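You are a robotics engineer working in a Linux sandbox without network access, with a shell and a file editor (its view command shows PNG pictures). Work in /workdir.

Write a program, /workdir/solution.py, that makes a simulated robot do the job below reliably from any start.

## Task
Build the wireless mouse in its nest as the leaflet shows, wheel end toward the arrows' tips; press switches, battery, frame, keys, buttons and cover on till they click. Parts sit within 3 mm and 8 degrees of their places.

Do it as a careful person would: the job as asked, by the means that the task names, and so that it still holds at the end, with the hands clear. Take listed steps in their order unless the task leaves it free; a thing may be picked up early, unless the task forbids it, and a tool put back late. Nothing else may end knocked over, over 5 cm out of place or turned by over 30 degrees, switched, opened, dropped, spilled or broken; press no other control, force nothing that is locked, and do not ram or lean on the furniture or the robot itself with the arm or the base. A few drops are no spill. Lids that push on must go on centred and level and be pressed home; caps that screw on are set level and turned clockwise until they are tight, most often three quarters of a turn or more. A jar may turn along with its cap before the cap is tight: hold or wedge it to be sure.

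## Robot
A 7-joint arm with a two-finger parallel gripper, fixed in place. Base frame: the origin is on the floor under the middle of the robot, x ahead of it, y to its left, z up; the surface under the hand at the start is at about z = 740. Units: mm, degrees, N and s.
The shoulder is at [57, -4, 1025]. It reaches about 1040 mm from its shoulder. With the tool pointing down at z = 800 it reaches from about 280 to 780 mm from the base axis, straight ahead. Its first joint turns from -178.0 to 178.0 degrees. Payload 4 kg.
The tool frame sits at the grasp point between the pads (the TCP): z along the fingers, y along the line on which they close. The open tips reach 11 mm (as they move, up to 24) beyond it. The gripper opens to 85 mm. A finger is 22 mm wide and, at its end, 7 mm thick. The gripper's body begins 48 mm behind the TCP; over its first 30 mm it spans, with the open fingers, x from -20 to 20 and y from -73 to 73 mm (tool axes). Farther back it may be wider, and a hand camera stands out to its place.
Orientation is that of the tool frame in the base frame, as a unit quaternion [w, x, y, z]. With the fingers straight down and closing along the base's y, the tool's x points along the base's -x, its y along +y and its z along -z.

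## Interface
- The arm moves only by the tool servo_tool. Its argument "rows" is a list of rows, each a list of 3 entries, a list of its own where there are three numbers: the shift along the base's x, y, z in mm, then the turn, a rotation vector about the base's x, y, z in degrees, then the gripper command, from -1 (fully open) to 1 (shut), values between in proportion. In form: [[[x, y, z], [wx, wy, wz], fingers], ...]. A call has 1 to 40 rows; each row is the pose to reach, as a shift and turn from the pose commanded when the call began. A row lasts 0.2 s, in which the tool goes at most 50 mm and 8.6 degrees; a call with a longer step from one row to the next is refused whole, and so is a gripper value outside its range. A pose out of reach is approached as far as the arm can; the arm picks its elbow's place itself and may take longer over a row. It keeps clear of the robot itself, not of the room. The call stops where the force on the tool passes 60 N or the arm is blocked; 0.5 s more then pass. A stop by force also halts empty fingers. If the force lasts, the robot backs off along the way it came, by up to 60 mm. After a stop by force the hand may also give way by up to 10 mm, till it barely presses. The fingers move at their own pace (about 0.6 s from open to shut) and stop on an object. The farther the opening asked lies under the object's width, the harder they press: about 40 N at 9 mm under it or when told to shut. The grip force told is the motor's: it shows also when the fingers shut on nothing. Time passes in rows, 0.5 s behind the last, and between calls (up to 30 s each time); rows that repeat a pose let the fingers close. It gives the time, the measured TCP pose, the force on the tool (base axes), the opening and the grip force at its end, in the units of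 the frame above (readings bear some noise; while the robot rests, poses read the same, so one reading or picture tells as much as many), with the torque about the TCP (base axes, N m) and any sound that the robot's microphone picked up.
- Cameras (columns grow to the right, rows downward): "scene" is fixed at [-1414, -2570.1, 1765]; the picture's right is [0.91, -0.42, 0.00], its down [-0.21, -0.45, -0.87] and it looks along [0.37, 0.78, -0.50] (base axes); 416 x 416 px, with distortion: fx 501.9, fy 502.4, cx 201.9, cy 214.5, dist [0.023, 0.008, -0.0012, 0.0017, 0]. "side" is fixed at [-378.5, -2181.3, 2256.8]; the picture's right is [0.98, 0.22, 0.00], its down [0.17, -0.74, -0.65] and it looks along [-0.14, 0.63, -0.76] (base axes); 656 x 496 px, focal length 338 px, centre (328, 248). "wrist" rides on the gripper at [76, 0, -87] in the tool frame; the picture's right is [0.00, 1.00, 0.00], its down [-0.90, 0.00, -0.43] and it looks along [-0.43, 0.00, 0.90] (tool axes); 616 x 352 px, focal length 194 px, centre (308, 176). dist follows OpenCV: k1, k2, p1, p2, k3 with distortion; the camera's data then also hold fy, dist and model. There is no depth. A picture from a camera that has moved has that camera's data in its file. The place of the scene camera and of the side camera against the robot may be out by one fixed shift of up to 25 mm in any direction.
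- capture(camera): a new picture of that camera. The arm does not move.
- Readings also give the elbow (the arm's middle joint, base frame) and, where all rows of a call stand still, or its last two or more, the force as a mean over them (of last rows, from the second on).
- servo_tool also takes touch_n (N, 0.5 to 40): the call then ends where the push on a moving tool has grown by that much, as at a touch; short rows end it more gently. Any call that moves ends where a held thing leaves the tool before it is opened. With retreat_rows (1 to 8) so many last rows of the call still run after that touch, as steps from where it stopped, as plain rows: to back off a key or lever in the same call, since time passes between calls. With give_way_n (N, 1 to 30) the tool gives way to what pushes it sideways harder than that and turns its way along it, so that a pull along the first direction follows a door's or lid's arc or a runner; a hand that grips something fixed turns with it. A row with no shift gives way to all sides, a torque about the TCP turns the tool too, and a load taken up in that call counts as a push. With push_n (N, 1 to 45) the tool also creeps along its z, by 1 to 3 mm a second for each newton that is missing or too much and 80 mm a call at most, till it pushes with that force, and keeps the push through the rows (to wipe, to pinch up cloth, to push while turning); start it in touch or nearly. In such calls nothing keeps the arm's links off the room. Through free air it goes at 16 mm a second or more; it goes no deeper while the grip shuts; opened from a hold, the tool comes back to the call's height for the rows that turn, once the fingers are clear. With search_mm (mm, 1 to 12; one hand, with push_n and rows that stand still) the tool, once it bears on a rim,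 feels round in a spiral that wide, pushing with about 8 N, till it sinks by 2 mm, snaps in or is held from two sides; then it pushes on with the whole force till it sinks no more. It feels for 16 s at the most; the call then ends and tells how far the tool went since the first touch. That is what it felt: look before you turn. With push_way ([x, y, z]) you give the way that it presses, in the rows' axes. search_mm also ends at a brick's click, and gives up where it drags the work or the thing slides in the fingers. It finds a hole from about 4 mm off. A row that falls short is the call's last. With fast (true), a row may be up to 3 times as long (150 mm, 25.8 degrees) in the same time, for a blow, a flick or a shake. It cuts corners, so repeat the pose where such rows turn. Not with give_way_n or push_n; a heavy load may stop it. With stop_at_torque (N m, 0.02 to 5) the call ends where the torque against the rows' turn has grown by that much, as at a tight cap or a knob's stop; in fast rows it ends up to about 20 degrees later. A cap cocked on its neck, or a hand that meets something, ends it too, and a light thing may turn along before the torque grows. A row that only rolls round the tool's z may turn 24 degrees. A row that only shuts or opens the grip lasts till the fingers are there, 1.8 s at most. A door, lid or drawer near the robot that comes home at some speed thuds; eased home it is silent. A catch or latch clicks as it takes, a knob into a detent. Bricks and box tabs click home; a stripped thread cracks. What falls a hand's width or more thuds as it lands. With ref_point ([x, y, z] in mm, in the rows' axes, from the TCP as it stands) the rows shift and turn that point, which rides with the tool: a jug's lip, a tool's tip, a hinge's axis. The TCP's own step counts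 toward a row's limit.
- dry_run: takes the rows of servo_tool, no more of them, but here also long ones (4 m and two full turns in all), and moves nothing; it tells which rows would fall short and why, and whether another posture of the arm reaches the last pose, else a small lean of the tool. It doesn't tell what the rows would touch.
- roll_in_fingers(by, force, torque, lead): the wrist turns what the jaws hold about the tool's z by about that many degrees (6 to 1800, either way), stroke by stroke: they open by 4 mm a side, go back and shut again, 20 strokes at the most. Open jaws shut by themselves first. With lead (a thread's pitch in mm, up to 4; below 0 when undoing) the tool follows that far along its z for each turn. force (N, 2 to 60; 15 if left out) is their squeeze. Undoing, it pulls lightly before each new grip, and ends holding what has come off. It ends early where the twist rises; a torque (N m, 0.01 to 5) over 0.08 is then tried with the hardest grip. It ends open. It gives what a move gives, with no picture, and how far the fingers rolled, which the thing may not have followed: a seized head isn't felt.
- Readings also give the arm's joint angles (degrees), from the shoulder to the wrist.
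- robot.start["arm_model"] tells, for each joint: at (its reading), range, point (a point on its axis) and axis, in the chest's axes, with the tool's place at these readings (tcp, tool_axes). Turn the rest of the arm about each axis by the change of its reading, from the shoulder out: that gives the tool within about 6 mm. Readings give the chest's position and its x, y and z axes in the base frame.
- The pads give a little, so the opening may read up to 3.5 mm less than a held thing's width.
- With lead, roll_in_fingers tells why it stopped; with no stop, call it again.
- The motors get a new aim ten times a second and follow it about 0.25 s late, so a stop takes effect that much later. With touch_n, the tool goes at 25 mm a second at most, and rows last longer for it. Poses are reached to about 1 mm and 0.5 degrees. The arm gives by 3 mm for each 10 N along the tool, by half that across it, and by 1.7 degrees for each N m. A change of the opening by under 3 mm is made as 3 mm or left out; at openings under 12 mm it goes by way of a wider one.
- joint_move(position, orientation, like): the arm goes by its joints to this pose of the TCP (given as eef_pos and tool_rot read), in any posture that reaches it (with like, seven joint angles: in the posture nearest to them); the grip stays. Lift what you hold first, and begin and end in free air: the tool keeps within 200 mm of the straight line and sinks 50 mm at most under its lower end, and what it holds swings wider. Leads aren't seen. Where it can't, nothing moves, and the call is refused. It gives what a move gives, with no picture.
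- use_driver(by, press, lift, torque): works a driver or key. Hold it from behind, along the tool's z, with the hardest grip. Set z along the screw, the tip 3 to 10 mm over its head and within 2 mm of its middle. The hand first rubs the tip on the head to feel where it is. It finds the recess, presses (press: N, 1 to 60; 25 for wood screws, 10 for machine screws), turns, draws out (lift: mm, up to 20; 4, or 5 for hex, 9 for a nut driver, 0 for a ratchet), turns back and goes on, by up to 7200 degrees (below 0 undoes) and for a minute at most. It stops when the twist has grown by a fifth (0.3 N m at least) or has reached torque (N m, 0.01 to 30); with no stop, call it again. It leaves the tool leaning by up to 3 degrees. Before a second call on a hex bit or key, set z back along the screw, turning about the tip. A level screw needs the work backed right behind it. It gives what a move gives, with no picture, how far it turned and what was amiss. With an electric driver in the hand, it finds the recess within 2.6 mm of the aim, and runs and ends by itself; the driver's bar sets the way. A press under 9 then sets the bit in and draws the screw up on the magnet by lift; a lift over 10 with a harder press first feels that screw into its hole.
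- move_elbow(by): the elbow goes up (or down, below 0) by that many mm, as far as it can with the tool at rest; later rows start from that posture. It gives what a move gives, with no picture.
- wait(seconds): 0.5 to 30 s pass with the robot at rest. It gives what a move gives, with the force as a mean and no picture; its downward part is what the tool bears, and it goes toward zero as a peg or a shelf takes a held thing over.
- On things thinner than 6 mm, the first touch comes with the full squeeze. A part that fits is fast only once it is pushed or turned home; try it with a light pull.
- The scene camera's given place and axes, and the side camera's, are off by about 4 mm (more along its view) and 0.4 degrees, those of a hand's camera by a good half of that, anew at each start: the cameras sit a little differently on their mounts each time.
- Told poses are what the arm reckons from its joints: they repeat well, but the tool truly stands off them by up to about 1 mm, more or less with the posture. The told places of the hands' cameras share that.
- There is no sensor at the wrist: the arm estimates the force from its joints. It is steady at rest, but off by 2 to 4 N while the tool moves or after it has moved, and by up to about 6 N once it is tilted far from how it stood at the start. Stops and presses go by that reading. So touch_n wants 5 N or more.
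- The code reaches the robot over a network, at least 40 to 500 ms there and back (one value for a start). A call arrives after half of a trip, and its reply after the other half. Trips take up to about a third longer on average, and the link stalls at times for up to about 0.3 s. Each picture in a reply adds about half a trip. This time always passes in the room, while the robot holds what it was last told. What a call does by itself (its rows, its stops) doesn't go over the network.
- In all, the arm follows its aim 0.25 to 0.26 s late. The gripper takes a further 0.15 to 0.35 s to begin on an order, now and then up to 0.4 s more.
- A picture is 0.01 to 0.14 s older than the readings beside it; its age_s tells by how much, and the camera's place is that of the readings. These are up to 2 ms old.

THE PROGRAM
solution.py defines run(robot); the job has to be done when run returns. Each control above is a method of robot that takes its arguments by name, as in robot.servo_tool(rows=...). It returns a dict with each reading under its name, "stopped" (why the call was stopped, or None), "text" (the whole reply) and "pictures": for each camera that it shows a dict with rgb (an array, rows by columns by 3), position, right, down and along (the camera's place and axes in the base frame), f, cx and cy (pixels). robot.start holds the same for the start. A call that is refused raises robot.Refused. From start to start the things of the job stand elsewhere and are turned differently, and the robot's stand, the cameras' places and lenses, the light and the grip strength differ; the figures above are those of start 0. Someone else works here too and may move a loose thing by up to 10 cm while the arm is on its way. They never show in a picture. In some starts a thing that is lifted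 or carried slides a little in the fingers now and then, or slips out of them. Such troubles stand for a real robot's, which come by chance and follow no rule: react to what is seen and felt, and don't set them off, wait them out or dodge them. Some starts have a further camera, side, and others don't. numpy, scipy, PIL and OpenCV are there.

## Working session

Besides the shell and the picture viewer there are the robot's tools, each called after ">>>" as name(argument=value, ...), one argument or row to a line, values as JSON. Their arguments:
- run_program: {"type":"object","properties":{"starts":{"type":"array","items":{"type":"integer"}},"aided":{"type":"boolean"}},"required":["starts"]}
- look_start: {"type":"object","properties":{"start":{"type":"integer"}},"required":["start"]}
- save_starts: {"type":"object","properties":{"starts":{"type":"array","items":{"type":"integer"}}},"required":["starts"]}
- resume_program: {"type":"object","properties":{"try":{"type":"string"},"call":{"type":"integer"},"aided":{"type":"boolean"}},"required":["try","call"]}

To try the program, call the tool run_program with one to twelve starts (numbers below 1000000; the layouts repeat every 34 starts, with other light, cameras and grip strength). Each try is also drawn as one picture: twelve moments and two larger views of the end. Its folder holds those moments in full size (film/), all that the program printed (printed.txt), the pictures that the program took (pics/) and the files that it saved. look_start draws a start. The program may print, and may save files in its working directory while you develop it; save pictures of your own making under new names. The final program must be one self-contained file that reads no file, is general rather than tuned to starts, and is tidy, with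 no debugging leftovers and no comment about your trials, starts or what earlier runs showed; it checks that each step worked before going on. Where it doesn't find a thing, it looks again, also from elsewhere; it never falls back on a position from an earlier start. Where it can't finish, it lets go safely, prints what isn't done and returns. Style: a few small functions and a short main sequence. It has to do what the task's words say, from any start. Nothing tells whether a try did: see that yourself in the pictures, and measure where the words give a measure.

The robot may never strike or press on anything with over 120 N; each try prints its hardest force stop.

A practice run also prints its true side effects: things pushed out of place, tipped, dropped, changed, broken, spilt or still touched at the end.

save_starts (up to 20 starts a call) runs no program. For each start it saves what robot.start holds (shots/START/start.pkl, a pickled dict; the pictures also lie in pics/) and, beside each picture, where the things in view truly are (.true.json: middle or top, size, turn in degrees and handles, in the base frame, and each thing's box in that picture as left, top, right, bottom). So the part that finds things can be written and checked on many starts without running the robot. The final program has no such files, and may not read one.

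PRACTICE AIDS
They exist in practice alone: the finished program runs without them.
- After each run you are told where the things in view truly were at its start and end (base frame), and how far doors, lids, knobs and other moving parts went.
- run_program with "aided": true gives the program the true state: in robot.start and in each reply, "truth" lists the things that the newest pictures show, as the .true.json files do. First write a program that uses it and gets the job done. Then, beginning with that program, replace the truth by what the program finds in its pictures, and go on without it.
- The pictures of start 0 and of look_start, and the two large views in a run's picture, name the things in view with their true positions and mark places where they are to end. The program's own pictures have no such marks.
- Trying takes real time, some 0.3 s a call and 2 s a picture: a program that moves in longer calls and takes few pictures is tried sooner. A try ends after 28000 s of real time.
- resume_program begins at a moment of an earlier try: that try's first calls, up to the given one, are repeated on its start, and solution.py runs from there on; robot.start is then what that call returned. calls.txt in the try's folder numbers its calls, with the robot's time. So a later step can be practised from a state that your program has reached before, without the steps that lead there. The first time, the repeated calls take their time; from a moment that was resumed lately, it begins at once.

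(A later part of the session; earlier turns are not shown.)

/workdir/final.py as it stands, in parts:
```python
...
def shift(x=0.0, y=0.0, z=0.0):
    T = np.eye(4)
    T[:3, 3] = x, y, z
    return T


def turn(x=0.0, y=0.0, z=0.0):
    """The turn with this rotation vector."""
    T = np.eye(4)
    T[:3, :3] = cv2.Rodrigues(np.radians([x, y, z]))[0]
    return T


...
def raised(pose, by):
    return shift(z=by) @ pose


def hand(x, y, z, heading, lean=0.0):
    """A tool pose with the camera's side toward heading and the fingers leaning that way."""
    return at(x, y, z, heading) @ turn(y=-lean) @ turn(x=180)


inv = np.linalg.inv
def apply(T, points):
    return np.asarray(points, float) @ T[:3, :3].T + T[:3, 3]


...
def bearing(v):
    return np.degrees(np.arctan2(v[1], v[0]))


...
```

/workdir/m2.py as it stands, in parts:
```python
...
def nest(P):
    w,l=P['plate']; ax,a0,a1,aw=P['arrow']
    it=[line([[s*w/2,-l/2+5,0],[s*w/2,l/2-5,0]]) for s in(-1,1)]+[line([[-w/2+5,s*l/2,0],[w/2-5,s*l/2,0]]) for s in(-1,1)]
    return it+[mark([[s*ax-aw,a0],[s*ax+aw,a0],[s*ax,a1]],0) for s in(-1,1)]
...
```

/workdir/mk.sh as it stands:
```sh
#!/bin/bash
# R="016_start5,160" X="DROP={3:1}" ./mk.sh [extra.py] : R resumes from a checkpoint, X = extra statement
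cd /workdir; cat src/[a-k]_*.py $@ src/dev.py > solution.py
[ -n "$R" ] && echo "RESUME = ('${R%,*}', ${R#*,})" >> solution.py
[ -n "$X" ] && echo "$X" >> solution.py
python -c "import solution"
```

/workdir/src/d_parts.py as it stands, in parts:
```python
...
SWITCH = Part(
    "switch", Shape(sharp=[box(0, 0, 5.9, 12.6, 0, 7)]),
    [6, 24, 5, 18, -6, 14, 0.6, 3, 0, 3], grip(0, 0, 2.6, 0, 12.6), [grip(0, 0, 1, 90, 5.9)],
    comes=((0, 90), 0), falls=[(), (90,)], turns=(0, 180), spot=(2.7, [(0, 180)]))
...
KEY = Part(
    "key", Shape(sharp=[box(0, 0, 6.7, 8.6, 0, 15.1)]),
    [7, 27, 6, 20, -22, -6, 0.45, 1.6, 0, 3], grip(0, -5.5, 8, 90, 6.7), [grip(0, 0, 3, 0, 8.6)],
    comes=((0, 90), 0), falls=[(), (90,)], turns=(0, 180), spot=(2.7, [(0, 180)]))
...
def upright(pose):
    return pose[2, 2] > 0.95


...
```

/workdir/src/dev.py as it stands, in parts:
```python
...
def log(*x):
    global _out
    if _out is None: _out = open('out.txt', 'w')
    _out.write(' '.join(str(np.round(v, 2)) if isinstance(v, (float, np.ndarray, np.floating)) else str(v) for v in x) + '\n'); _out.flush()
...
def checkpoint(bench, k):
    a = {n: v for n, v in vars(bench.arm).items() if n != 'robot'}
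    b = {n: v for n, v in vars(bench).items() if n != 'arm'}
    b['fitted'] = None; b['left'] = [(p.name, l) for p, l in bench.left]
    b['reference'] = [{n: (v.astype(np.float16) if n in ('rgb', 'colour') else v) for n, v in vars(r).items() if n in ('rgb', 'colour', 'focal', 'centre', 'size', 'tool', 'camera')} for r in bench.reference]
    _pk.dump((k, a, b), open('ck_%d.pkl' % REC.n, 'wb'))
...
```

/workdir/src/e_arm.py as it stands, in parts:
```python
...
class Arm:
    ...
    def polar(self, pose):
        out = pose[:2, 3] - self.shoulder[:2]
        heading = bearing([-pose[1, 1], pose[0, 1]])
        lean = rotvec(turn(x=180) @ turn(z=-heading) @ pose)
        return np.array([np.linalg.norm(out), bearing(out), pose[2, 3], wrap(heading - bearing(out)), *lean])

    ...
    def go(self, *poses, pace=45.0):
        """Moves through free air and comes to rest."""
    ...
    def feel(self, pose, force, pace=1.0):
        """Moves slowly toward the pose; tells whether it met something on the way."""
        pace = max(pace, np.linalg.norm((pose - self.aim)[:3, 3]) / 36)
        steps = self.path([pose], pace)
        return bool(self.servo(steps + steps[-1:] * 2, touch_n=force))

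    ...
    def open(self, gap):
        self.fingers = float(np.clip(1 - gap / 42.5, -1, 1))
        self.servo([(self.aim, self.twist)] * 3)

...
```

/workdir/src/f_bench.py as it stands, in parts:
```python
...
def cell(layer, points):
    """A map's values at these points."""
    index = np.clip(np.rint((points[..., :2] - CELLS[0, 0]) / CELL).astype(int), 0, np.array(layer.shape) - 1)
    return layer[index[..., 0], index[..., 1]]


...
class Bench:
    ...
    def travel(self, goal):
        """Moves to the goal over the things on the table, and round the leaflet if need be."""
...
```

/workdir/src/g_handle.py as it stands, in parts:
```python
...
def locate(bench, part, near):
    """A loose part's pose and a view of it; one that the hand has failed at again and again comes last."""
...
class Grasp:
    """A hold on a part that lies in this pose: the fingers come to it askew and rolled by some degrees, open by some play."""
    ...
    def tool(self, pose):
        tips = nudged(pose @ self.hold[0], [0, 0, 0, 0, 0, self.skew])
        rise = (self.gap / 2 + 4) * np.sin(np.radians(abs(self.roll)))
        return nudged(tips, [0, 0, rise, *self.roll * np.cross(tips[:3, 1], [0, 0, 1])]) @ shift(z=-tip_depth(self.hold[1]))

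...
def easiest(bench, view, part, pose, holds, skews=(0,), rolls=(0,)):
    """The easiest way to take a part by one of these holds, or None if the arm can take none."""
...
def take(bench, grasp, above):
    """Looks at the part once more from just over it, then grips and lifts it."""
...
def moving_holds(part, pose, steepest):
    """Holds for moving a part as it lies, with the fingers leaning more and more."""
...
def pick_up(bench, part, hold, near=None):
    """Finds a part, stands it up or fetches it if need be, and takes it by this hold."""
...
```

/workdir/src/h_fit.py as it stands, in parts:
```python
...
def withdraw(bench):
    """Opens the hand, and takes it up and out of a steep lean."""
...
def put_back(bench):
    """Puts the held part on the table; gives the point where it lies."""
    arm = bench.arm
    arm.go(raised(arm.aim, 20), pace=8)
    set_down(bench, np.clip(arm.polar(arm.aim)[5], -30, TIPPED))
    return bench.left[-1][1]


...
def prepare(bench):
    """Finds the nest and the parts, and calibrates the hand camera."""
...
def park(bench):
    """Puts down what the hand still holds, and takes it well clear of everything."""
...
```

>>> run_program(
  starts=[68,102,71,105,86,120],
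  aided=true,
)

```text
start 68: the program ran to its end; ended at 269 s after 124 calls; force stops 0; side effects: none; picture: runs/044_start68/film.png
truly, at the start (base frame, mm): mouse bottom middle [510.0, 145.0, 749.0], turned 113.0 degrees; sensor lens middle [459.0, 3.0, 746.0], turned -115.0 degrees; mouse board middle [547.0, 258.0, 757.0], turned -62.0 degrees; brass weight middle [296.0, -267.0, 747.0], turned -128.0 degrees; micro switch middle [370.0, 338.0, 743.0], turned 28.0 degrees; battery pack middle [745.0, -314.0, 746.0], turned -8.0 degrees; mouse frame middle [564.0, -85.0, 748.0], turned -90.0 degrees; speed key middle [383.0, -223.0, 743.0], turned 13.0 degrees; left mouse button middle [674.0, -210.0, 748.0], turned -45.0 degrees; right mouse button middle [358.0, -40.0, 748.0], turned -69.0 degrees; palm cover middle [572.0, -198.0, 748.0], turned -76.0 degrees; board rest middle [540.0, 254.0, 746.0], turned -62.0 degrees; mouse leaflet middle [814.0, 50.0, 873.0], turned -87.0 degrees
truly, at the end (base frame, mm): mouse bottom middle [510.0, 145.0, 749.0], turned 113.0 degrees; sensor lens middle [459.0, 3.0, 746.0], turned -115.0 degrees; mouse board middle [547.0, 258.0, 757.0], turned -62.0 degrees; brass weight middle [296.0, -267.0, 747.0], turned -128.0 degrees; brass weight middle [658.0, -66.0, 747.0], turned -118.0 degrees; brass weight middle [666.0, -121.0, 747.0], turned -48.0 degrees; micro switch middle [461.0, 55.0, 743.0], turned -140.0 degrees; micro switch middle [649.0, 101.0, 743.0], turned -14.0 degrees; mouse frame middle [564.0, -85.0, 748.0], turned -90.0 degrees; speed key middle [532.0, -216.0, 744.0], turned -127.0 degrees; speed key middle [383.0, -223.0, 743.0], turned 13.0 degrees; right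 mouse button middle [358.0, -40.0, 748.0], turned -69.0 degrees; palm cover middle [572.0, -198.0, 748.0], turned -76.0 degrees; board rest middle [594.0, -385.0, 746.0], turned -90.0 degrees; red ball middle [699.0, -385.0, 765.0], turned -90.0 degrees; roller holder middle [619.0, -490.0, 748.0], turned -90.0 degrees

start 102: the program ran to its end; ended at 236 s after 118 calls; force stops 0; side effects: none; picture: runs/044_start102/film.png
truly, at the start (base frame, mm): mouse bottom middle [510.0, 145.0, 749.0], turned 113.0 degrees; sensor lens middle [459.0, 3.0, 746.0], turned -115.0 degrees; mouse board middle [547.0, 258.0, 757.0], turned -62.0 degrees; brass weight middle [296.0, -267.0, 747.0], turned -128.0 degrees; micro switch middle [370.0, 338.0, 743.0], turned 28.0 degrees; micro switch middle [461.0, 55.0, 743.0], turned -140.0 degrees; battery pack middle [745.0, -314.0, 746.0], turned -8.0 degrees; mouse frame middle [564.0, -85.0, 748.0], turned -90.0 degrees; speed key middle [383.0, -223.0, 743.0], turned 14.0 degrees; left mouse button middle [674.0, -210.0, 748.0], turned -45.0 degrees; right mouse button middle [358.0, -40.0, 748.0], turned -69.0 degrees; palm cover middle [572.0, -198.0, 748.0], turned -76.0 degrees; board rest middle [540.0, 254.0, 746.0], turned -62.0 degrees; mouse leaflet middle [814.0, 50.0, 873.0], turned -87.0 degrees
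truly, at the end (base frame, mm): mouse bottom middle [510.0, 145.0, 749.0], turned 113.0 degrees; sensor lens middle [459.0, 3.0, 746.0], turned -115.0 degrees; mouse board middle [547.0, 258.0, 757.0], turned -62.0 degrees; brass weight middle [296.0, -267.0, 747.0], turned -128.0 degrees; brass weight middle [658.0, -66.0, 747.0], turned -118.0 degrees; brass weight middle [666.0, -121.0, 747.0], turned -48.0 degrees; micro switch middle [370.0, 338.0, 743.0], turned 28.0 degrees; micro switch middle [461.0, 55.0, 743.0], turned -140.0 degrees; micro switch middle [649.0, 101.0, 743.0], turned -14.0 degrees; mouse frame middle [502.0, -99.0, 748.0], turned -90.0 degrees; speed key middle [508.0, -200.0, 748.0], turned -114.0 degrees; speed key middle [383.0, -223.0, 743.0], turned 14.0 degrees; right mouse button middle [358.0, -40.0, 748.0], turned -69.0 degrees; palm cover middle [572.0, -198.0, 748.0], turned -76.0 degrees; trackball board middle [594.0, -385.0, 757.0], turned -90.0 degrees; board rest middle [594.0, -385.0, 746.0], turned -90.0 degrees

start 71: the program ran to its end; ended at 169 s after 91 calls; force stops 0; side effects: none; picture: runs/044_start71/film.png
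truly, at the start (base frame, mm): mouse bottom middle [373.0, 384.0, 749.0], turned 126.0 degrees; sensor lens middle [496.0, 519.0, 746.0], turned -25.0 degrees; mouse board middle [395.0, 561.0, 757.0], turned -60.0 degrees; scroll wheel middle [336.0, 736.0, 758.0], turned 41.0 degrees; micro switch middle [221.0, 598.0, 743.0], turned 105.0 degrees; battery pack middle [828.0, 239.0, 746.0], turned -66.0 degrees; mouse frame middle [624.0, 307.0, 748.0], turned 166.0 degrees; left mouse button middle [828.0, 435.0, 748.0], turned -137.0 degrees; right mouse button middle [661.0, 52.0, 748.0], turned 156.0 degrees; palm cover middle [419.0, 230.0, 748.0], turned -149.0 degrees; board rest middle [388.0, 557.0, 746.0], turned -60.0 degrees
truly, at the end (base frame, mm): mouse bottom middle [373.0, 384.0, 749.0], turned 126.0 degrees; sensor lens middle [496.0, 519.0, 746.0], turned -25.0 degrees; mouse board middle [395.0, 561.0, 757.0], turned -60.0 degrees; brass weight middle [491.0, 284.0, 747.0], turned -74.0 degrees; brass weight middle [420.0, 341.0, 747.0], turned -77.0 degrees; micro switch middle [313.0, 504.0, 743.0], turned -17.0 degrees; micro switch middle [445.0, 463.0, 743.0], turned -173.0 degrees; micro switch middle [221.0, 598.0, 743.0], turned 105.0 degrees; mouse frame middle [624.0, 307.0, 748.0], turned 166.0 degrees; left mouse button middle [508.0, 167.0, 748.0], turned 20.0 degrees; right mouse button middle [661.0, 52.0, 748.0], turned 156.0 degrees; palm cover middle [419.0, 230.0, 748.0], turned -149.0 degrees; board rest middle [834.0, 148.0, 746.0], turned -45.0 degrees

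start 105: the program ran to its end; ended at 191 s after 103 calls; force stops 0; side effects: none; picture: runs/044_start105/film.png
truly, at the start (base frame, mm): mouse bottom middle [373.0, 384.0, 749.0], turned 126.0 degrees; mouse board middle [395.0, 561.0, 757.0], turned -60.0 degrees; scroll wheel middle [337.0, 736.0, 758.0], turned 41.0 degrees; battery pack middle [828.0, 239.0, 746.0], turned -66.0 degrees; mouse frame middle [624.0, 306.0, 748.0], turned 166.0 degrees; left mouse button middle [828.0, 435.0, 748.0], turned -137.0 degrees; right mouse button middle [661.0, 51.0, 748.0], turned 156.0 degrees; board rest middle [388.0, 557.0, 746.0], turned -60.0 degrees
truly, at the end (base frame, mm): mouse bottom middle [373.0, 384.0, 749.0], turned 126.0 degrees; sensor lens middle [496.0, 519.0, 746.0], turned -25.0 degrees; mouse board middle [395.0, 561.0, 757.0], turned -60.0 degrees; brass weight middle [491.0, 284.0, 747.0], turned -74.0 degrees; brass weight middle [421.0, 341.0, 747.0], turned -77.0 degrees; micro switch middle [313.0, 504.0, 743.0], turned -17.0 degrees; micro switch middle [445.0, 463.0, 743.0], turned -173.0 degrees; micro switch middle [221.0, 598.0, 743.0], turned 105.0 degrees; mouse frame middle [624.0, 306.0, 748.0], turned 166.0 degrees; left mouse button middle [522.0, 167.0, 748.0], turned 20.0 degrees; right mouse button middle [661.0, 51.0, 748.0], turned 156.0 degrees; palm cover middle [419.0, 230.0, 748.0], turned -149.0 degrees; trackball board middle [834.0, 148.0, 757.0], turned -45.0 degrees; board rest middle [834.0, 148.0, 746.0], turned -45.0 degrees

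start 86: the program ran to its end; ended at 216 s after 111 calls; force stops 0; side effects: none; picture: runs/044_start86/film.png
truly, at the start (base frame, mm): mouse bottom middle [581.0, 464.0, 749.0], turned -47.0 degrees; sensor lens middle [196.0, 418.0, 746.0], turned -144.0 degrees; mouse board middle [516.0, 578.0, 757.0], turned -34.0 degrees; scroll wheel middle [413.0, 473.0, 758.0], turned 59.0 degrees; brass weight middle [460.0, 430.0, 747.0], turned 166.0 degrees; micro switch middle [301.0, 319.0, 743.0], turned -21.0 degrees; micro switch middle [493.0, 477.0, 743.0], turned 42.0 degrees; battery pack middle [813.0, 131.0, 746.0], turned 1.0 degrees; mouse frame middle [740.0, 296.0, 748.0], turned -59.0 degrees; speed key middle [570.0, 143.0, 743.0], turned 45.0 degrees; left mouse button middle [768.0, 70.0, 748.0], turned -61.0 degrees; right mouse button middle [611.0, 112.0, 748.0], turned 41.0 degrees; palm cover middle [771.0, 186.0, 748.0], turned 135.0 degrees; wheel stand middle [413.0, 473.0, 750.0], turned -31.0 degrees
truly, at the end (base frame, mm): mouse bottom middle [581.0, 464.0, 749.0], turned -47.0 degrees; sensor lens middle [196.0, 418.0, 746.0], turned -144.0 degrees; scroll wheel middle [413.0, 473.0, 758.0], turned 59.0 degrees; brass weight middle [460.0, 430.0, 747.0], turned 166.0 degrees; micro switch middle [301.0, 319.0, 743.0], turned -21.0 degrees; micro switch middle [493.0, 477.0, 743.0], turned 42.0 degrees; micro switch middle [485.0, 313.0, 743.0], turned 4.0 degrees; mouse frame middle [740.0, 296.0, 748.0], turned -59.0 degrees; speed key middle [570.0, 143.0, 743.0], turned 45.0 degrees; speed key middle [572.0, 216.0, 748.0], turned -92.0 degrees; right mouse button middle [611.0, 112.0, 748.0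], turned 41.0 degrees; wheel stand middle [413.0, 473.0, 750.0], turned -31.0 degrees

start 120: the program ran to its end; ended at 216 s after 106 calls; force stops 0; side effects: none; picture: runs/044_start120/film.png
truly, at the start (base frame, mm): mouse bottom middle [581.0, 464.0, 749.0], turned -47.0 degrees; sensor lens middle [196.0, 418.0, 746.0], turned -144.0 degrees; mouse board middle [516.0, 578.0, 757.0], turned -34.0 degrees; scroll wheel middle [413.0, 473.0, 758.0], turned 59.0 degrees; micro switch middle [301.0, 319.0, 743.0], turned -21.0 degrees; battery pack middle [813.0, 131.0, 746.0], turned 1.0 degrees; mouse frame middle [740.0, 296.0, 748.0], turned -59.0 degrees; speed key middle [570.0, 143.0, 743.0], turned 45.0 degrees; left mouse button middle [768.0, 70.0, 748.0], turned -61.0 degrees; right mouse button middle [611.0, 112.0, 748.0], turned 41.0 degrees; palm cover middle [771.0, 186.0, 748.0], turned 135.0 degrees; wheel stand middle [413.0, 473.0, 750.0], turned -31.0 degrees; board rest middle [511.0, 571.0, 746.0], turned -34.0 degrees
truly, at the end (base frame, mm): mouse bottom middle [581.0, 464.0, 749.0], turned -47.0 degrees; sensor lens middle [196.0, 418.0, 746.0], turned -144.0 degrees; scroll wheel middle [413.0, 473.0, 758.0], turned 59.0 degrees; brass weight middle [460.0, 430.0, 747.0], turned 166.0 degrees; micro switch middle [301.0, 319.0, 743.0], turned -21.0 degrees; micro switch middle [493.0, 477.0, 743.0], turned 42.0 degrees; micro switch middle [485.0, 313.0, 743.0], turned 4.0 degrees; battery pack middle [813.0, 131.0, 746.0], turned 1.0 degrees; mouse frame middle [740.0, 296.0, 748.0], turned -59.0 degrees; speed key middle [570.0, 143.0, 743.0], turned 45.0 degrees; speed key middle [525.0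, 248.0, 748.0], turned 118.0 degrees; left mouse button middle [768.0, 70.0, 748.0], turned -61.0 degrees; right mouse button middle [611.0, 112.0, 748.0], turned 41.0 degrees; wheel stand middle [413.0, 473.0, 750.0], turned -31.0 degrees
```

```bash
cd /workdir && for f in runs/044*/out.txt; do echo "# $f"; grep "^==\|grasp\|TROUBLE\|OK\|grip t\|Error\|servo" $f | cut -c1-130; done
```

```text
# runs/044_start102/out.txt
== key call 52 [233.76 200.79  -4.49]
  grasp skew -6 roll 4 play 12 crowd 0.0 [752.25  79.36  29.99] 15.1
  grip t 112.4 15.6 15.1 [-0.49  0.22  0.32] hover 0.74 [ 0.23 -0.16 -0.02]
  grasp skew 0 roll 0 play 12 crowd 0.0 [474.61 115.39 -12.  ] 8.6
  grip t 164.7 9.2 8.6 [-0.18  0.05  0.29] hover 0.94 [-0.05  0.45  0.41]
  grasp skew 0 roll 0 play 12 crowd 0.0 [543.78 -64.24  -0.  ] 6.7
  grip t 213.9 7.2 6.7 [ 0.19  0.14 -0.05] hover 0.78 [-0.18 -0.1   0.19]
  NOTE OK
# runs/044_start105/out.txt
== left button call 49 [207.75 211.62  -4.47]
  grasp skew 18 roll 0 play 12 crowd 0.0 [880.39  32.14  40.  ] 55.6
  grip t 98.2 50.5 55.6 [-1.58 -0.37  1.04] hover 0.91 [-0.07  0.05 -0.28]
  TROUBLE 58 the fingers missed it
  grasp skew 12 roll 0 play 12 crowd 0.0 [880.57  18.31  50.  ] 55.6
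  grip t 116.8 57.7 55.6 [-1.11 -0.44  0.85] hover 0.75 [ 0.1  -0.38  0.17]
  grasp skew 0 roll 0 play 12 crowd 0.0 [ 535.09 -167.63    0.  ] 55.6
  grip t 164.2 55.5 55.6 [0.51 0.07 1.27] hover 0.86 [-0.24 -0.18  0.36]
  NOTE OK
# runs/044_start120/out.txt
== key call 47 [ 50.6 152.2  -4. ]
  grasp skew 0 roll 0 play 12 crowd 0.0 [812.5    6.57  20.  ] 15.1
  grip t 105.2 15.7 15.1 [-0.23 -0.26  0.12] hover 0.82 [-0.28 -0.25 -0.08]
  grasp skew 0 roll 0 play 12 crowd 0.0 [642.12  90.08 -12.  ] 8.6
  grip t 140.3 8.8 8.6 [ 0.27 -0.16 -0.27] hover 0.85 [0.12 0.23 0.14]
  grasp skew 0 roll 0 play 12 crowd 0.0 [558.59  66.73   0.  ] 6.7
  grip t 192.3 7.3 6.7 [-0.37 -0.08 -0.36] hover 0.78 [-0.01  0.13  0.17]
  NOTE OK
# runs/044_start68/out.txt
== key call 50 [233.66 205.55  -4.44]
  grasp skew 0 roll -8 play 12 crowd 0.0 [751.77 -93.09   0.  ] 15.1
  grip t 118.0 0.0 15.1 [0.74 0.58 1.99] hover 0.74 [ 0.17  0.03 -0.14]
  TROUBLE 59 the fingers missed it
  grasp skew -18 roll 4 play 12 crowd 0.0 [769.06  70.39  29.99] 15.1
  grip t 143.8 0.0 15.1 [-0.29 -0.07 -0.2 ] hover 0.7 [-0.   -0.12 -0.1 ]
  TROUBLE 69 the fingers missed it
  grasp skew 24 roll 0 play 12 crowd 0.0 [780.37  56.14  60.  ] 15.1
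  grip t 169.3 0.0 15.1 [-0.21 -0.15  0.26] hover 0.68 [-0.08 -0.3   0.3 ]
  TROUBLE 79 the fingers missed it
  grasp skew 0 roll 0 play 12 crowd 0.0 [770.6   64.34  30.  ] 15.1
  grip t 196.1 15.5 15.1 [ 0.03 -0.02  0.24] hover 0.67 [ 0.03 -0.22  0.08]
  grasp skew 0 roll 0 play 12 crowd 0.0 [474.63 113.64 -12.  ] 8.6
  grip t 251.7 8.8 8.6 [-0.48  0.09 -0.24] hover 0.83 [-0.07  0.15  0.18]
  TROUBLE 118 it slipped out of the fingers
# runs/044_start71/out.txt
== left button call 48 [206.07 204.03  -3.99]
  grasp skew 12 roll -4 play 12 crowd 0.0 [879.24  26.19  39.98] 55.6
  grip t 99.4 58.0 55.6 [-0.36 -0.19  0.04] hover 0.93 [0.03 0.03 0.15]
  grasp skew 0 roll 0 play 12 crowd 0.0 [535.61 168.64   0.  ] 55.6
  grip t 143.3 55.7 55.6 [-0.01 -0.46  0.86] hover 0.89 [-0.02  0.1  -0.04]
  NOTE OK
# runs/044_start86/out.txt
== key call 49 [ 50.6  152.74  -4.  ]
  grasp skew 0 roll 0 play 12 crowd 0.0 [811.97   7.24  20.  ] 15.1
  grip t 104.5 15.6 15.1 [-0.36  0.01  0.28] hover 0.7 [0.11 0.09 0.23]
  grasp skew 0 roll 0 play 12 crowd 0.0 [646.5   64.57 -12.  ] 8.6
  grip t 146.7 9.2 8.6 [0.34 0.22 0.44] hover 0.82 [ 0.31 -0.22 -0.14]
  grasp skew 0 roll 0 play 12 crowd 0.0 [536.36 -62.33  -0.  ] 6.7
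  grip t 194.6 7.1 6.7 [0.03 0.37 0.26] hover 0.77 [0.03 0.06 0.01]
  NOTE OK
```

```bash
cd /workdir && cat > src/x_skew.py <<'EOF'
def build(bench, first=0):
    prepare(bench); checkpoint(bench, 0); arm = bench.arm
    part = KEY; pose, view = locate(bench, part, None)
    take(bench, easiest(bench, view, part, pose, moving_holds(part, pose, 60)), view); near = put_back(bench)
    rng = np.random.default_rng(int(bench.nest[0, 3] * 100))
    cases = [(sk, 0, lean, al, gentle) for sk in (12, 22) for lean, al in ((0, 0), (30, -2.7), (30, -0.8), (50, 2.7), (50, 0.3)) for gentle in (0, 1)]
    cases += [(0, r, lean, al, 0) for r in (5, 8) for lean, al in ((0, 0), (30, -2))]
    for sk, roll, lean, al, gentle in cases:
        try:
            bench.failed = []
            pose, view = locate(bench, part, near); middle = apply(pose, part.middle); near = middle
            if upright(pose) or np.hypot(middle[0] - 60, middle[1]) > 680 or cell(bench.headroom, middle) < 110:
                pick_up(bench, SWITCH, SWITCH.hold); break
            gs = []
            for flip in (90, -90):
                tips = hand(*middle[:2], bench.table + 0.8, bearing(pose[:3, 2]) + flip) @ shift(x=al) @ turn(y=lean) @ shift(x=10.7 * (lean > 0))
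                gs.append(Grasp(part, pose, (inv(pose) @ tips, 15.1), sk * rng.choice([-1, 1]), roll, 8 if roll else 12))
            g = min(gs, key=lambda g: abs(arm.polar(g.tool(pose))[3]))
            arm.open(g.gap); bench.travel(raised(g.tool(pose), 26)); goal = g.tool(pose); arm.feel(goal, 7, pace=3); dz = (arm.tool - goal)[2, 3]
            gaps = []
            if gentle: arm.open(14); gaps.append(arm.gap)
            else: arm.open(0)
            gaps.append(arm.gap); arm.go(raised(goal, 10), pace=8); gaps.append(arm.gap); arm.feel(goal, 7, pace=3); arm.open(g.gap); arm.go(raised(goal, 30))
            p2, _ = locate(bench, part, near)
            log('NOTE case', sk, roll, lean, al, gentle, 'dz', dz, 'gaps', np.array(gaps), 'moved', np.linalg.norm((apply(p2, part.middle) - middle)[:2]))
            near = apply(p2, part.middle)
        except Trouble as t:
            log('NOTE TROUBLE', sk, roll, lean, al, gentle, t); withdraw(bench)
    park(bench)
EOF
./mk.sh src/x_skew.py
```

```text
(no output)
```

>>> run_program(
  starts=[69,83],
  aided=true,
)

```text
start 69: the program ran to its end; ended at 1109 s after 574 calls; force stops 0; side effects: none; picture: runs/045_start69/film.png
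truly, at the start (base frame, mm): mouse bottom middle [446.0, 172.0, 749.0], turned -3.0 degrees; sensor lens middle [639.0, 162.0, 746.0], turned 16.0 degrees; mouse board middle [575.0, 209.0, 757.0], turned -69.0 degrees; scroll wheel middle [690.0, 261.0, 758.0], turned -17.0 degrees; brass weight middle [615.0, 113.0, 747.0], turned 78.0 degrees; brass weight middle [599.0, -260.0, 747.0], turned -154.0 degrees; micro switch middle [527.0, 67.0, 743.0], turned -46.0 degrees; micro switch middle [575.0, 274.0, 743.0], turned -130.0 degrees; battery pack middle [538.0, -198.0, 746.0], turned -134.0 degrees; mouse frame middle [386.0, -107.0, 748.0], turned -49.0 degrees; speed key middle [588.0, -326.0, 743.0], turned 126.0 degrees; left mouse button middle [679.0, 102.0, 748.0], turned 122.0 degrees; right mouse button middle [466.0, -296.0, 748.0], turned -46.0 degrees; palm cover middle [418.0, 21.0, 748.0], turned -138.0 degrees; mouse leaflet middle [861.0, -16.0, 873.0], turned -87.0 degrees; trackball board middle [594.0, -435.0, 757.0], turned -90.0 degrees
truly, at the end (base frame, mm): mouse bottom middle [446.0, 172.0, 749.0], turned -3.0 degrees; sensor lens middle [639.0, 162.0, 746.0], turned 16.0 degrees; mouse board middle [575.0, 209.0, 757.0], turned -69.0 degrees; scroll wheel middle [690.0, 261.0, 758.0], turned -17.0 degrees; brass weight middle [615.0, 113.0, 747.0], turned 78.0 degrees; brass weight middle [599.0, -260.0, 747.0], turned -154.0 degrees; micro switch middle [527.0, 67.0, 743.0], turned -46.0 degrees; micro switch middle [704.0, -16.0, 743.0], turned 161.0 degrees; micro switch middle [575.0, 274.0, 743.0], turned -130.0 degrees; battery pack middle [538.0, -198.0, 746.0], turned -134.0 degrees; mouse frame middle [386.0,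 -107.0, 748.0], turned -49.0 degrees; speed key middle [547.0, -112.0, 743.0], turned 62.0 degrees; left mouse button middle [679.0, 102.0, 748.0], turned 122.0 degrees; right mouse button middle [466.0, -296.0, 748.0], turned -46.0 degrees; palm cover middle [418.0, 21.0, 748.0], turned -138.0 degrees; trackball board middle [594.0, -435.0, 757.0], turned -90.0 degrees

start 83: the program ran to its end; ended at 767 s after 430 calls; force stops 0; side effects: none; picture: runs/045_start83/film.png
truly, at the start (base frame, mm): mouse bottom middle [500.0, 136.0, 749.0], turned -90.0 degrees; sensor lens middle [381.0, 320.0, 746.0], turned 10.0 degrees; mouse board middle [576.0, 261.0, 757.0], turned -55.0 degrees; brass weight middle [480.0, -74.0, 747.0], turned -63.0 degrees; brass weight middle [541.0, -325.0, 747.0], turned 140.0 degrees; brass weight middle [438.0, -240.0, 747.0], turned 102.0 degrees; micro switch middle [416.0, 191.0, 743.0], turned 75.0 degrees; battery pack middle [412.0, -173.0, 746.0], turned -66.0 degrees; mouse frame middle [353.0, 80.0, 748.0], turned -72.0 degrees; speed key middle [462.0, -173.0, 743.0], turned -141.0 degrees; speed key middle [698.0, -248.0, 743.0], turned -46.0 degrees; left mouse button middle [442.0, -341.0, 748.0], turned 84.0 degrees; right mouse button middle [305.0, -149.0, 748.0], turned 102.0 degrees; palm cover middle [570.0, -120.0, 748.0], turned -162.0 degrees; board rest middle [570.0, 257.0, 746.0], turned -55.0 degrees; mouse leaflet middle [787.0, 68.0, 873.0], turned -93.0 degrees
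truly, at the end (base frame, mm): mouse bottom middle [500.0, 136.0, 749.0], turned -90.0 degrees; sensor lens middle [381.0, 320.0, 746.0], turned 10.0 degrees; mouse board middle [576.0, 261.0, 757.0], turned -55.0 degrees; brass weight middle [480.0, -74.0, 747.0], turned -63.0 degrees; brass weight middle [541.0, -325.0, 747.0], turned 140.0 degrees; brass weight middle [438.0, -240.0, 747.0], turned 102.0 degrees; micro switch middle [656.0, 168.0, 743.0], turned 54.0 degrees; micro switch middle [640.0, 125.0, 743.0], turned 31.0 degrees; micro switch middle [416.0, 191.0, 743.0], turned 75.0 degrees; battery pack middle [412.0, -173.0, 746.0], turned -66.0 degrees; mouse frame middle [353.0, 80.0, 748.0], turned -72.0 degrees; speed key middle [523.0, -67.0, 743.0], turned -81.0 degrees; left mouse button middle [442.0, -341.0, 748.0], turned 84.0 degrees; right mouse button middle [305.0, -149.0, 748.0], turned 102.0 degrees; palm cover middle [570.0, -120.0, 748.0], turned -162.0 degrees; trackball board middle [544.0, -385.0, 757.0], turned -90.0 degrees
```

```bash
cd /workdir && for f in runs/045*/out.txt; do echo "# $f"; grep "^NOTE\|Error" $f | cut -c6-130; done
```

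```text
# runs/045_start69/out.txt
case 12 0 0 0 0 dz -0.44 gaps [16.1 16.1] moved 0.9
case 12 0 0 0 1 dz -0.34 gaps [15.6 15.6 15.6] moved 1.43
case 12 0 30 -2.7 0 dz 0.28 gaps [16.3 16.3] moved 2.12
case 12 0 30 -2.7 1 dz 0.08 gaps [15.6 15.6 15.6] moved 2.14
case 12 0 30 -0.8 0 dz -0.22 gaps [16.1 16.1] moved 6.5
case 12 0 30 -0.8 1 dz 0.08 gaps [15.6 15.6 15.6] moved 2.76
case 12 0 50 2.7 0 dz -0.13 gaps [16.1 16.1] moved 4.32
case 12 0 50 2.7 1 dz 0.47 gaps [16.3 16.3 16.3] moved 3.55
case 12 0 50 0.3 0 dz 0.57 gaps [15.6 15.6] moved 2.67
case 12 0 50 0.3 1 dz 0.07 gaps [16.1 16.1 16.1] moved 1.88
case 22 0 0 0 0 dz -0.44 gaps [17.6 17.6] moved 0.42
case 22 0 0 0 1 dz 0.66 gaps [18. 18. 18.] moved 1.18
case 22 0 30 -2.7 0 dz -0.22 gaps [18. 18.] moved 2.44
case 22 0 30 -2.7 1 dz -0.42 gaps [18. 18. 18.] moved 2.21
case 22 0 30 -0.8 0 dz -0.32 gaps [16.1 16.1] moved 5.0
case 22 0 30 -0.8 1 dz 0.28 gaps [18. 18. 18.] moved 3.22
case 22 0 50 2.7 0 dz -0.13 gaps [15.6 15.6] moved 7.06
case 22 0 50 2.7 1 dz 0.17 gaps [17.2 17.2 17.2] moved 2.15
case 22 0 50 0.3 0 dz 0.37 gaps [16.1 16.1] moved 3.55
case 22 0 50 0.3 1 dz -0.23 gaps [18. 18. 18.] moved 3.43
case 0 5 0 0 0 dz 0.1 gaps [16.1 16.1] moved 0.42
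case 0 5 30 -2 0 dz -0.1 gaps [15.6 15.6] moved 0.31
case 0 8 0 0 0 dz 0.03 gaps [0. 0.] moved 8.83
case 0 8 30 -2 0 dz -0.08 gaps [16.1 16.1] moved 0.28
# runs/045_start83/out.txt
case 12 0 0 0 0 dz -0.44 gaps [15.6 15.6] moved 1.03
case 12 0 0 0 1 dz 0.46 gaps [16.8 16.8 16.8] moved 0.12
case 12 0 30 -2.7 0 dz -0.33 gaps [15.6 15.6] moved 2.08
case 12 0 30 -2.7 1 dz -0.23 gaps [16. 16. 16.] moved 2.31
case 12 0 30 -0.8 0 dz 0.37 gaps [16. 16.] moved 2.5
case 12 0 30 -0.8 1 dz -0.03 gaps [16.4 16.4 16.4] moved 2.96
TROUBLE 12 0 50 2.7 0 the arm fell short
TROUBLE 12 0 50 2.7 1 the arm fell short
TROUBLE 12 0 50 0.3 0 the arm fell short
TROUBLE 12 0 50 0.3 1 the arm fell short
TROUBLE 22 0 0 0 0 the arm fell short
TROUBLE 22 0 0 0 1 the arm fell short
TROUBLE 22 0 30 -2.7 0 the arm fell short
TROUBLE 22 0 30 -2.7 1 the arm fell short
TROUBLE 22 0 30 -0.8 0 the arm fell short
TROUBLE 22 0 30 -0.8 1 the arm fell short
TROUBLE 22 0 50 2.7 0 the arm fell short
TROUBLE 22 0 50 2.7 1 the arm fell short
TROUBLE 22 0 50 0.3 0 the arm fell short
TROUBLE 22 0 50 0.3 1 the arm fell short
TROUBLE 0 5 0 0 0 the arm fell short
TROUBLE 0 5 30 -2 0 the arm fell short
TROUBLE 0 8 0 0 0 the arm fell short
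TROUBLE 0 8 30 -2 0 the arm fell short
```

```bash
cd /workdir && ls && wc -l src/* && cat mk.sh fin.py && cat src/e_arm.py
```

```text
P5.pkl
P5b.pkl
P5c.pkl
P5d.pkl
P5e.pkl
bak
base_lib.py
c1.py
c10.py
c11.py
c12.py
c13.py
c2.py
c3.py
c4.py
c5.py
c6.py
c7.py
c8.py
c9.py
d1.py
e1.py
e2.py
ed.py
fin.py
final.py
ld.py
m1.py
m2.py
m3.py
m4.py
m5.py
mk.sh
o.sh
off.py
p1.py
p2.py
p3.py
p4.py
p5.py
p6.py
pics
r1.pkl
r2.pkl
rl.py
runs
s.py
shots
show_true.py
solution.py
src
start0
t1.py
t10.py
t2.py
t3.py
t4.py
t5.py
t6.py
t7.py
t8.py
t9.py
tl.py
u1.py
u10.py
u11.py
u12.py
u13.py
u2.py
u3.py
u4.py
u5.py
u6.py
u7.py
u8.py
u9.py
v
vt.py
w1.py
w10.py
w11.py
w12.py
w13.py
w2.py
w3.pkl
w3.py
w4.pkl
w4.py
w5.py
w6.py
w7.py
w8.py
w9.py
   74 src/a_geo.py
   91 src/b_shapes.py
  161 src/c_view.py
  149 src/d_parts.py
   68 src/dev.py
  165 src/e_arm.py
  178 src/f_bench.py
  409 src/g_handle.py
  229 src/h_fit.py
   37 src/x_btn.py
   22 src/x_dyn.py
   19 src/x_far.py
   19 src/x_flip.py
   19 src/x_grip.py
   18 src/x_probe.py
   15 src/x_search.py
   29 src/x_skew.py
   70 src/x_survey.py
   22 src/x_top.py
   19 src/z_main.txt
 1813 total
#!/bin/bash
# R="016_start5,160" X="DROP={3:1}" ./mk.sh [extra.py] : R resumes from a checkpoint, X = extra statement
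cd /workdir; cat src/[a-k]_*.py $@ src/dev.py > solution.py
[ -n "$R" ] && echo "RESUME = ('${R%,*}', ${R#*,})" >> solution.py
[ -n "$X" ] && echo "$X" >> solution.py
python -c "import solution"
# builds the tidy final program from src/ -> final.py
import ast, glob, re, sys
s = ''.join(open(f).read() for f in sorted(glob.glob('/workdir/src/[a-k]_*.py')))
def dev(n):
    if isinstance(n, ast.Expr) and isinstance(n.value, ast.Call) and getattr(n.value.func, 'id', '') in ('log', 'sabotage', 'checkpoint'): return True
    return isinstance(n, ast.If) and not n.orelse and all(map(dev, n.body))
kill = set()
for n in ast.walk(ast.parse(s)):
    if isinstance(n, ast.stmt) and dev(n): kill |= set(range(n.lineno, n.end_lineno + 1))
s = '\n'.join(l.rstrip() for i, l in enumerate(s.split('\n'), 1) if i not in kill)
s = s[:s.index('def build(bench')] + open('/workdir/src/z_main.txt').read()
open('/workdir/final.py', 'w').write(s)
for i, l in enumerate(s.split('\n'), 1):
    if len(l) > 130 or re.search(r'\b(log|truth|REC|LAST|extra)\b', l): print(i, len(l), l)
print(len(s.split('\n')), 'lines')


# ---------------------------------------------------------------- the arm

def told_pose(reading):
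    pose = shift(*reading["eef_pos"])
    pose[:3, :3] = Rotation.from_quat(np.roll(reading["tool_rot"], -1)).as_matrix()
    return pose


def told_camera(picture):
    pose = shift(*picture["position"])
    pose[:3, :3] = Rotation.from_matrix(np.stack([picture[k] for k in ("right", "down", "along")], 1)).as_matrix()
    return pose


class Arm:
    """Moves the tool by way of (radius, bearing, height, twist, lean) about the first joint, and takes pictures."""

    def __init__(self, robot):
        self.robot, self.reading = robot, robot.start
        model = robot.start["arm_model"]
        joints = np.array(model["point"]) + robot.start["chest position"]
        self.shoulder = np.r_[joints[0, :2], joints[1, 2]]
        self.span = np.linalg.norm(joints[3] - joints[1]) + np.linalg.norm(joints[5] - joints[3])
        self.hand_length = np.linalg.norm(np.subtract(model["tcp"], model["point"][5]))
        self.aim, self.twist, self.fingers = self.tool, 0.0, -1.0
        self.mount, self.offsets = MOUNT, []
        self.clicks = 0                         # catches heard to snap in, less those heard to pop out
        self.part, self.held = None, None       # what the fingers hold, and its pose in the tool frame

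    @property
    def tool(self):
        return told_pose(self.reading)

    @property
    def gap(self):
        return self.reading["finger_gap"]

    def polar(self, pose):
        out = pose[:2, 3] - self.shoulder[:2]
        heading = bearing([-pose[1, 1], pose[0, 1]])
        lean = rotvec(turn(x=180) @ turn(z=-heading) @ pose)
        return np.array([np.linalg.norm(out), bearing(out), pose[2, 3], wrap(heading - bearing(out)), *lean])

    def unpolar(self, radius, angle, z, twist=0.0, *lean):
        return at(*self.shoulder[:2], 0, angle) @ at(radius, 0, z, twist) @ turn(x=180) @ turn(*lean)

    def reaches(self, pose):
        wrist, out = apply(pose, [0, 0, -self.hand_length]) - self.shoulder, pose[:2, 3] - self.shoulder[:2]
        return wrist[:2] @ out > 250 * np.linalg.norm(out) and 290 < np.linalg.norm(wrist) < self.span - 12

    def path(self, poses, pace=45.0):
        """Even steps from the present aim through these poses, each with its twist."""
        here, steps = self.polar(self.aim), []
        here[3] = self.twist + wrap(here[3] - self.twist)
        for pose in poses:
            there = self.polar(pose)
            if abs(wrap(there[3] - here[3])) < 15:
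                there[3] = here[3] + wrap(there[3] - here[3])
            change = there - here
            length = np.linalg.norm([change[0], np.radians(change[1]) * max(here[0], there[0]), change[2]])
            count = int(max(length / pace, np.hypot(change[1] + change[3], np.linalg.norm(change[4:])) / 7.5)) + 1
            steps += [(self.unpolar(*point), point[3]) for point in np.linspace(here, there, count + 1)[1:]]
            here = there
        return steps

    def take_note(self, reading):
        """Keeps a call's reading; tells why the call stopped, if it did."""
        self.reading = reading
        heard = str(reading.get("heard"))
        self.clicks += heard.count("snap") - heard.count("pop")
        if reading["stopped"]:
            self.aim = self.tool
        if self.part and ("left the tool" in str(reading["stopped"]) or self.gap < 2):
            self.part = self.held = None
            raise Slip("it slipped out of the fingers")
        return reading["stopped"]

    def servo(self, steps, **options):
        """One call along these steps; tells why it stopped, if it did."""
        rows = [[(pose - self.aim)[:3, 3].tolist(), rotvec(pose @ inv(self.aim)).tolist(), self.fingers] for pose, _ in steps]
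        try:
            reading = self.robot.servo_tool(rows=rows, **options)
        except self.robot.Refused as refusal:
            raise Trouble(refusal) from None
        self.aim, self.twist = steps[-1]
        stopped = self.take_note(reading)
        miss = np.r_[(self.tool - self.aim)[:3, 3], rotvec(self.tool @ inv(self.aim))]
        if np.linalg.norm(miss) < 3:
            self.aim = nudged(self.aim, 0.25 * miss)
        if (stopped and not options) or (np.linalg.norm(miss) > 3 and not options.get("touch_n") and len(steps) > 3) or extra(self.reading): log("    servo", list(options.values()), miss[:3], (self.reading["stopped"] or "")[:45], self.reading["wrist_force"], self.gap, extra(self.reading) or "")
        return stopped

    def go(self, *poses, pace=45.0):
        """Moves through free air and comes to rest."""
        for way in (poses, poses[-1:]):
            steps = self.path(way, pace)
            for first in range(0, len(steps), 20):
                some = steps[first:first + 20]
                if self.servo(some + some[-1:] * 2):
                    raise Trouble(self.reading["stopped"])
            if np.linalg.norm((self.tool - poses[-1])[:3, 3]) < 3.5:
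                return
            self.aim = self.tool
        raise Trouble("the arm fell short")

    def feel(self, pose, force, pace=1.0):
        """Moves slowly toward the pose; tells whether it met something on the way."""
        pace = max(pace, np.linalg.norm((pose - self.aim)[:3, 3]) / 36)
        steps = self.path([pose], pace)
        return bool(self.servo(steps + steps[-1:] * 2, touch_n=force))

    def land(self, pose):
        """Comes to rest right on the pose: the joints stick, so it may take a few approaches."""
        for _ in range(5):
            self.go(pose, pace=6)
            if apart(self.tool, pose) < 0.35:
                break
            self.go(raised(pose, 4))

    def open(self, gap):
        self.fingers = float(np.clip(1 - gap / 42.5, -1, 1))
        self.servo([(self.aim, self.twist)] * 3)

    def by_joints(self, pose, like):
        """Goes to the pose in the posture nearest to these joint angles; tells whether there was a way."""
        orientation = np.roll(Rotation.from_matrix(pose[:3, :3]).as_quat(), 1).tolist()
        try:
            reading = self.robot.joint_move(position=pose[:3, 3].tolist(), orientation=orientation, like=like)
        except self.robot.Refused:
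            log("    NOTE joint_move refused")
            return False
        self.aim = told_pose(reading)
        if self.take_note(reading):
            raise Trouble(reading["stopped"])
        return True

    def relax(self):
        """Makes the place where the tool is its aim."""
        self.aim = self.tool
        if not self.reading["stopped"]:
            self.by_joints(self.tool, self.reading["joint angles"])

    def swing(self, pose):
        """Goes to a pose well over the table by the joints, ending with the elbow up and the wrist unrolled."""
        _, angle, _, twist, _, lean, _ = self.polar(pose)
        for _ in range(3):
            if self.by_joints(pose, [angle, 35, 0, 105, 0, 45 - 1.9 * lean, twist]):
                self.twist = twist
                return
            self.go(raised(self.aim, 45))
        self.go(pose)

    def raise_elbow(self):
        if abs(self.reading["joint angles"][2]) > 45 and abs(self.polar(self.aim)[5]) < 20:
            self.take_note(self.robot.move_elbow(by=300))

    def view(self, picture=None):
        """A new view. The camera's told pose is finer than the tool's, but has an offset of its own."""
        picture = picture or self.robot.capture(camera="wrist")["pictures"]["wrist"]
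        tool = told_camera(picture) @ inv(MOUNT)
        self.offsets.append((tool - self.tool)[:3, 3])
        held = apply(self.held, self.part.shape.corners) if self.part else None
        return View(picture, shift(*-np.median(self.offsets, 0)) @ tool, self.mount, self.gap, held)
```

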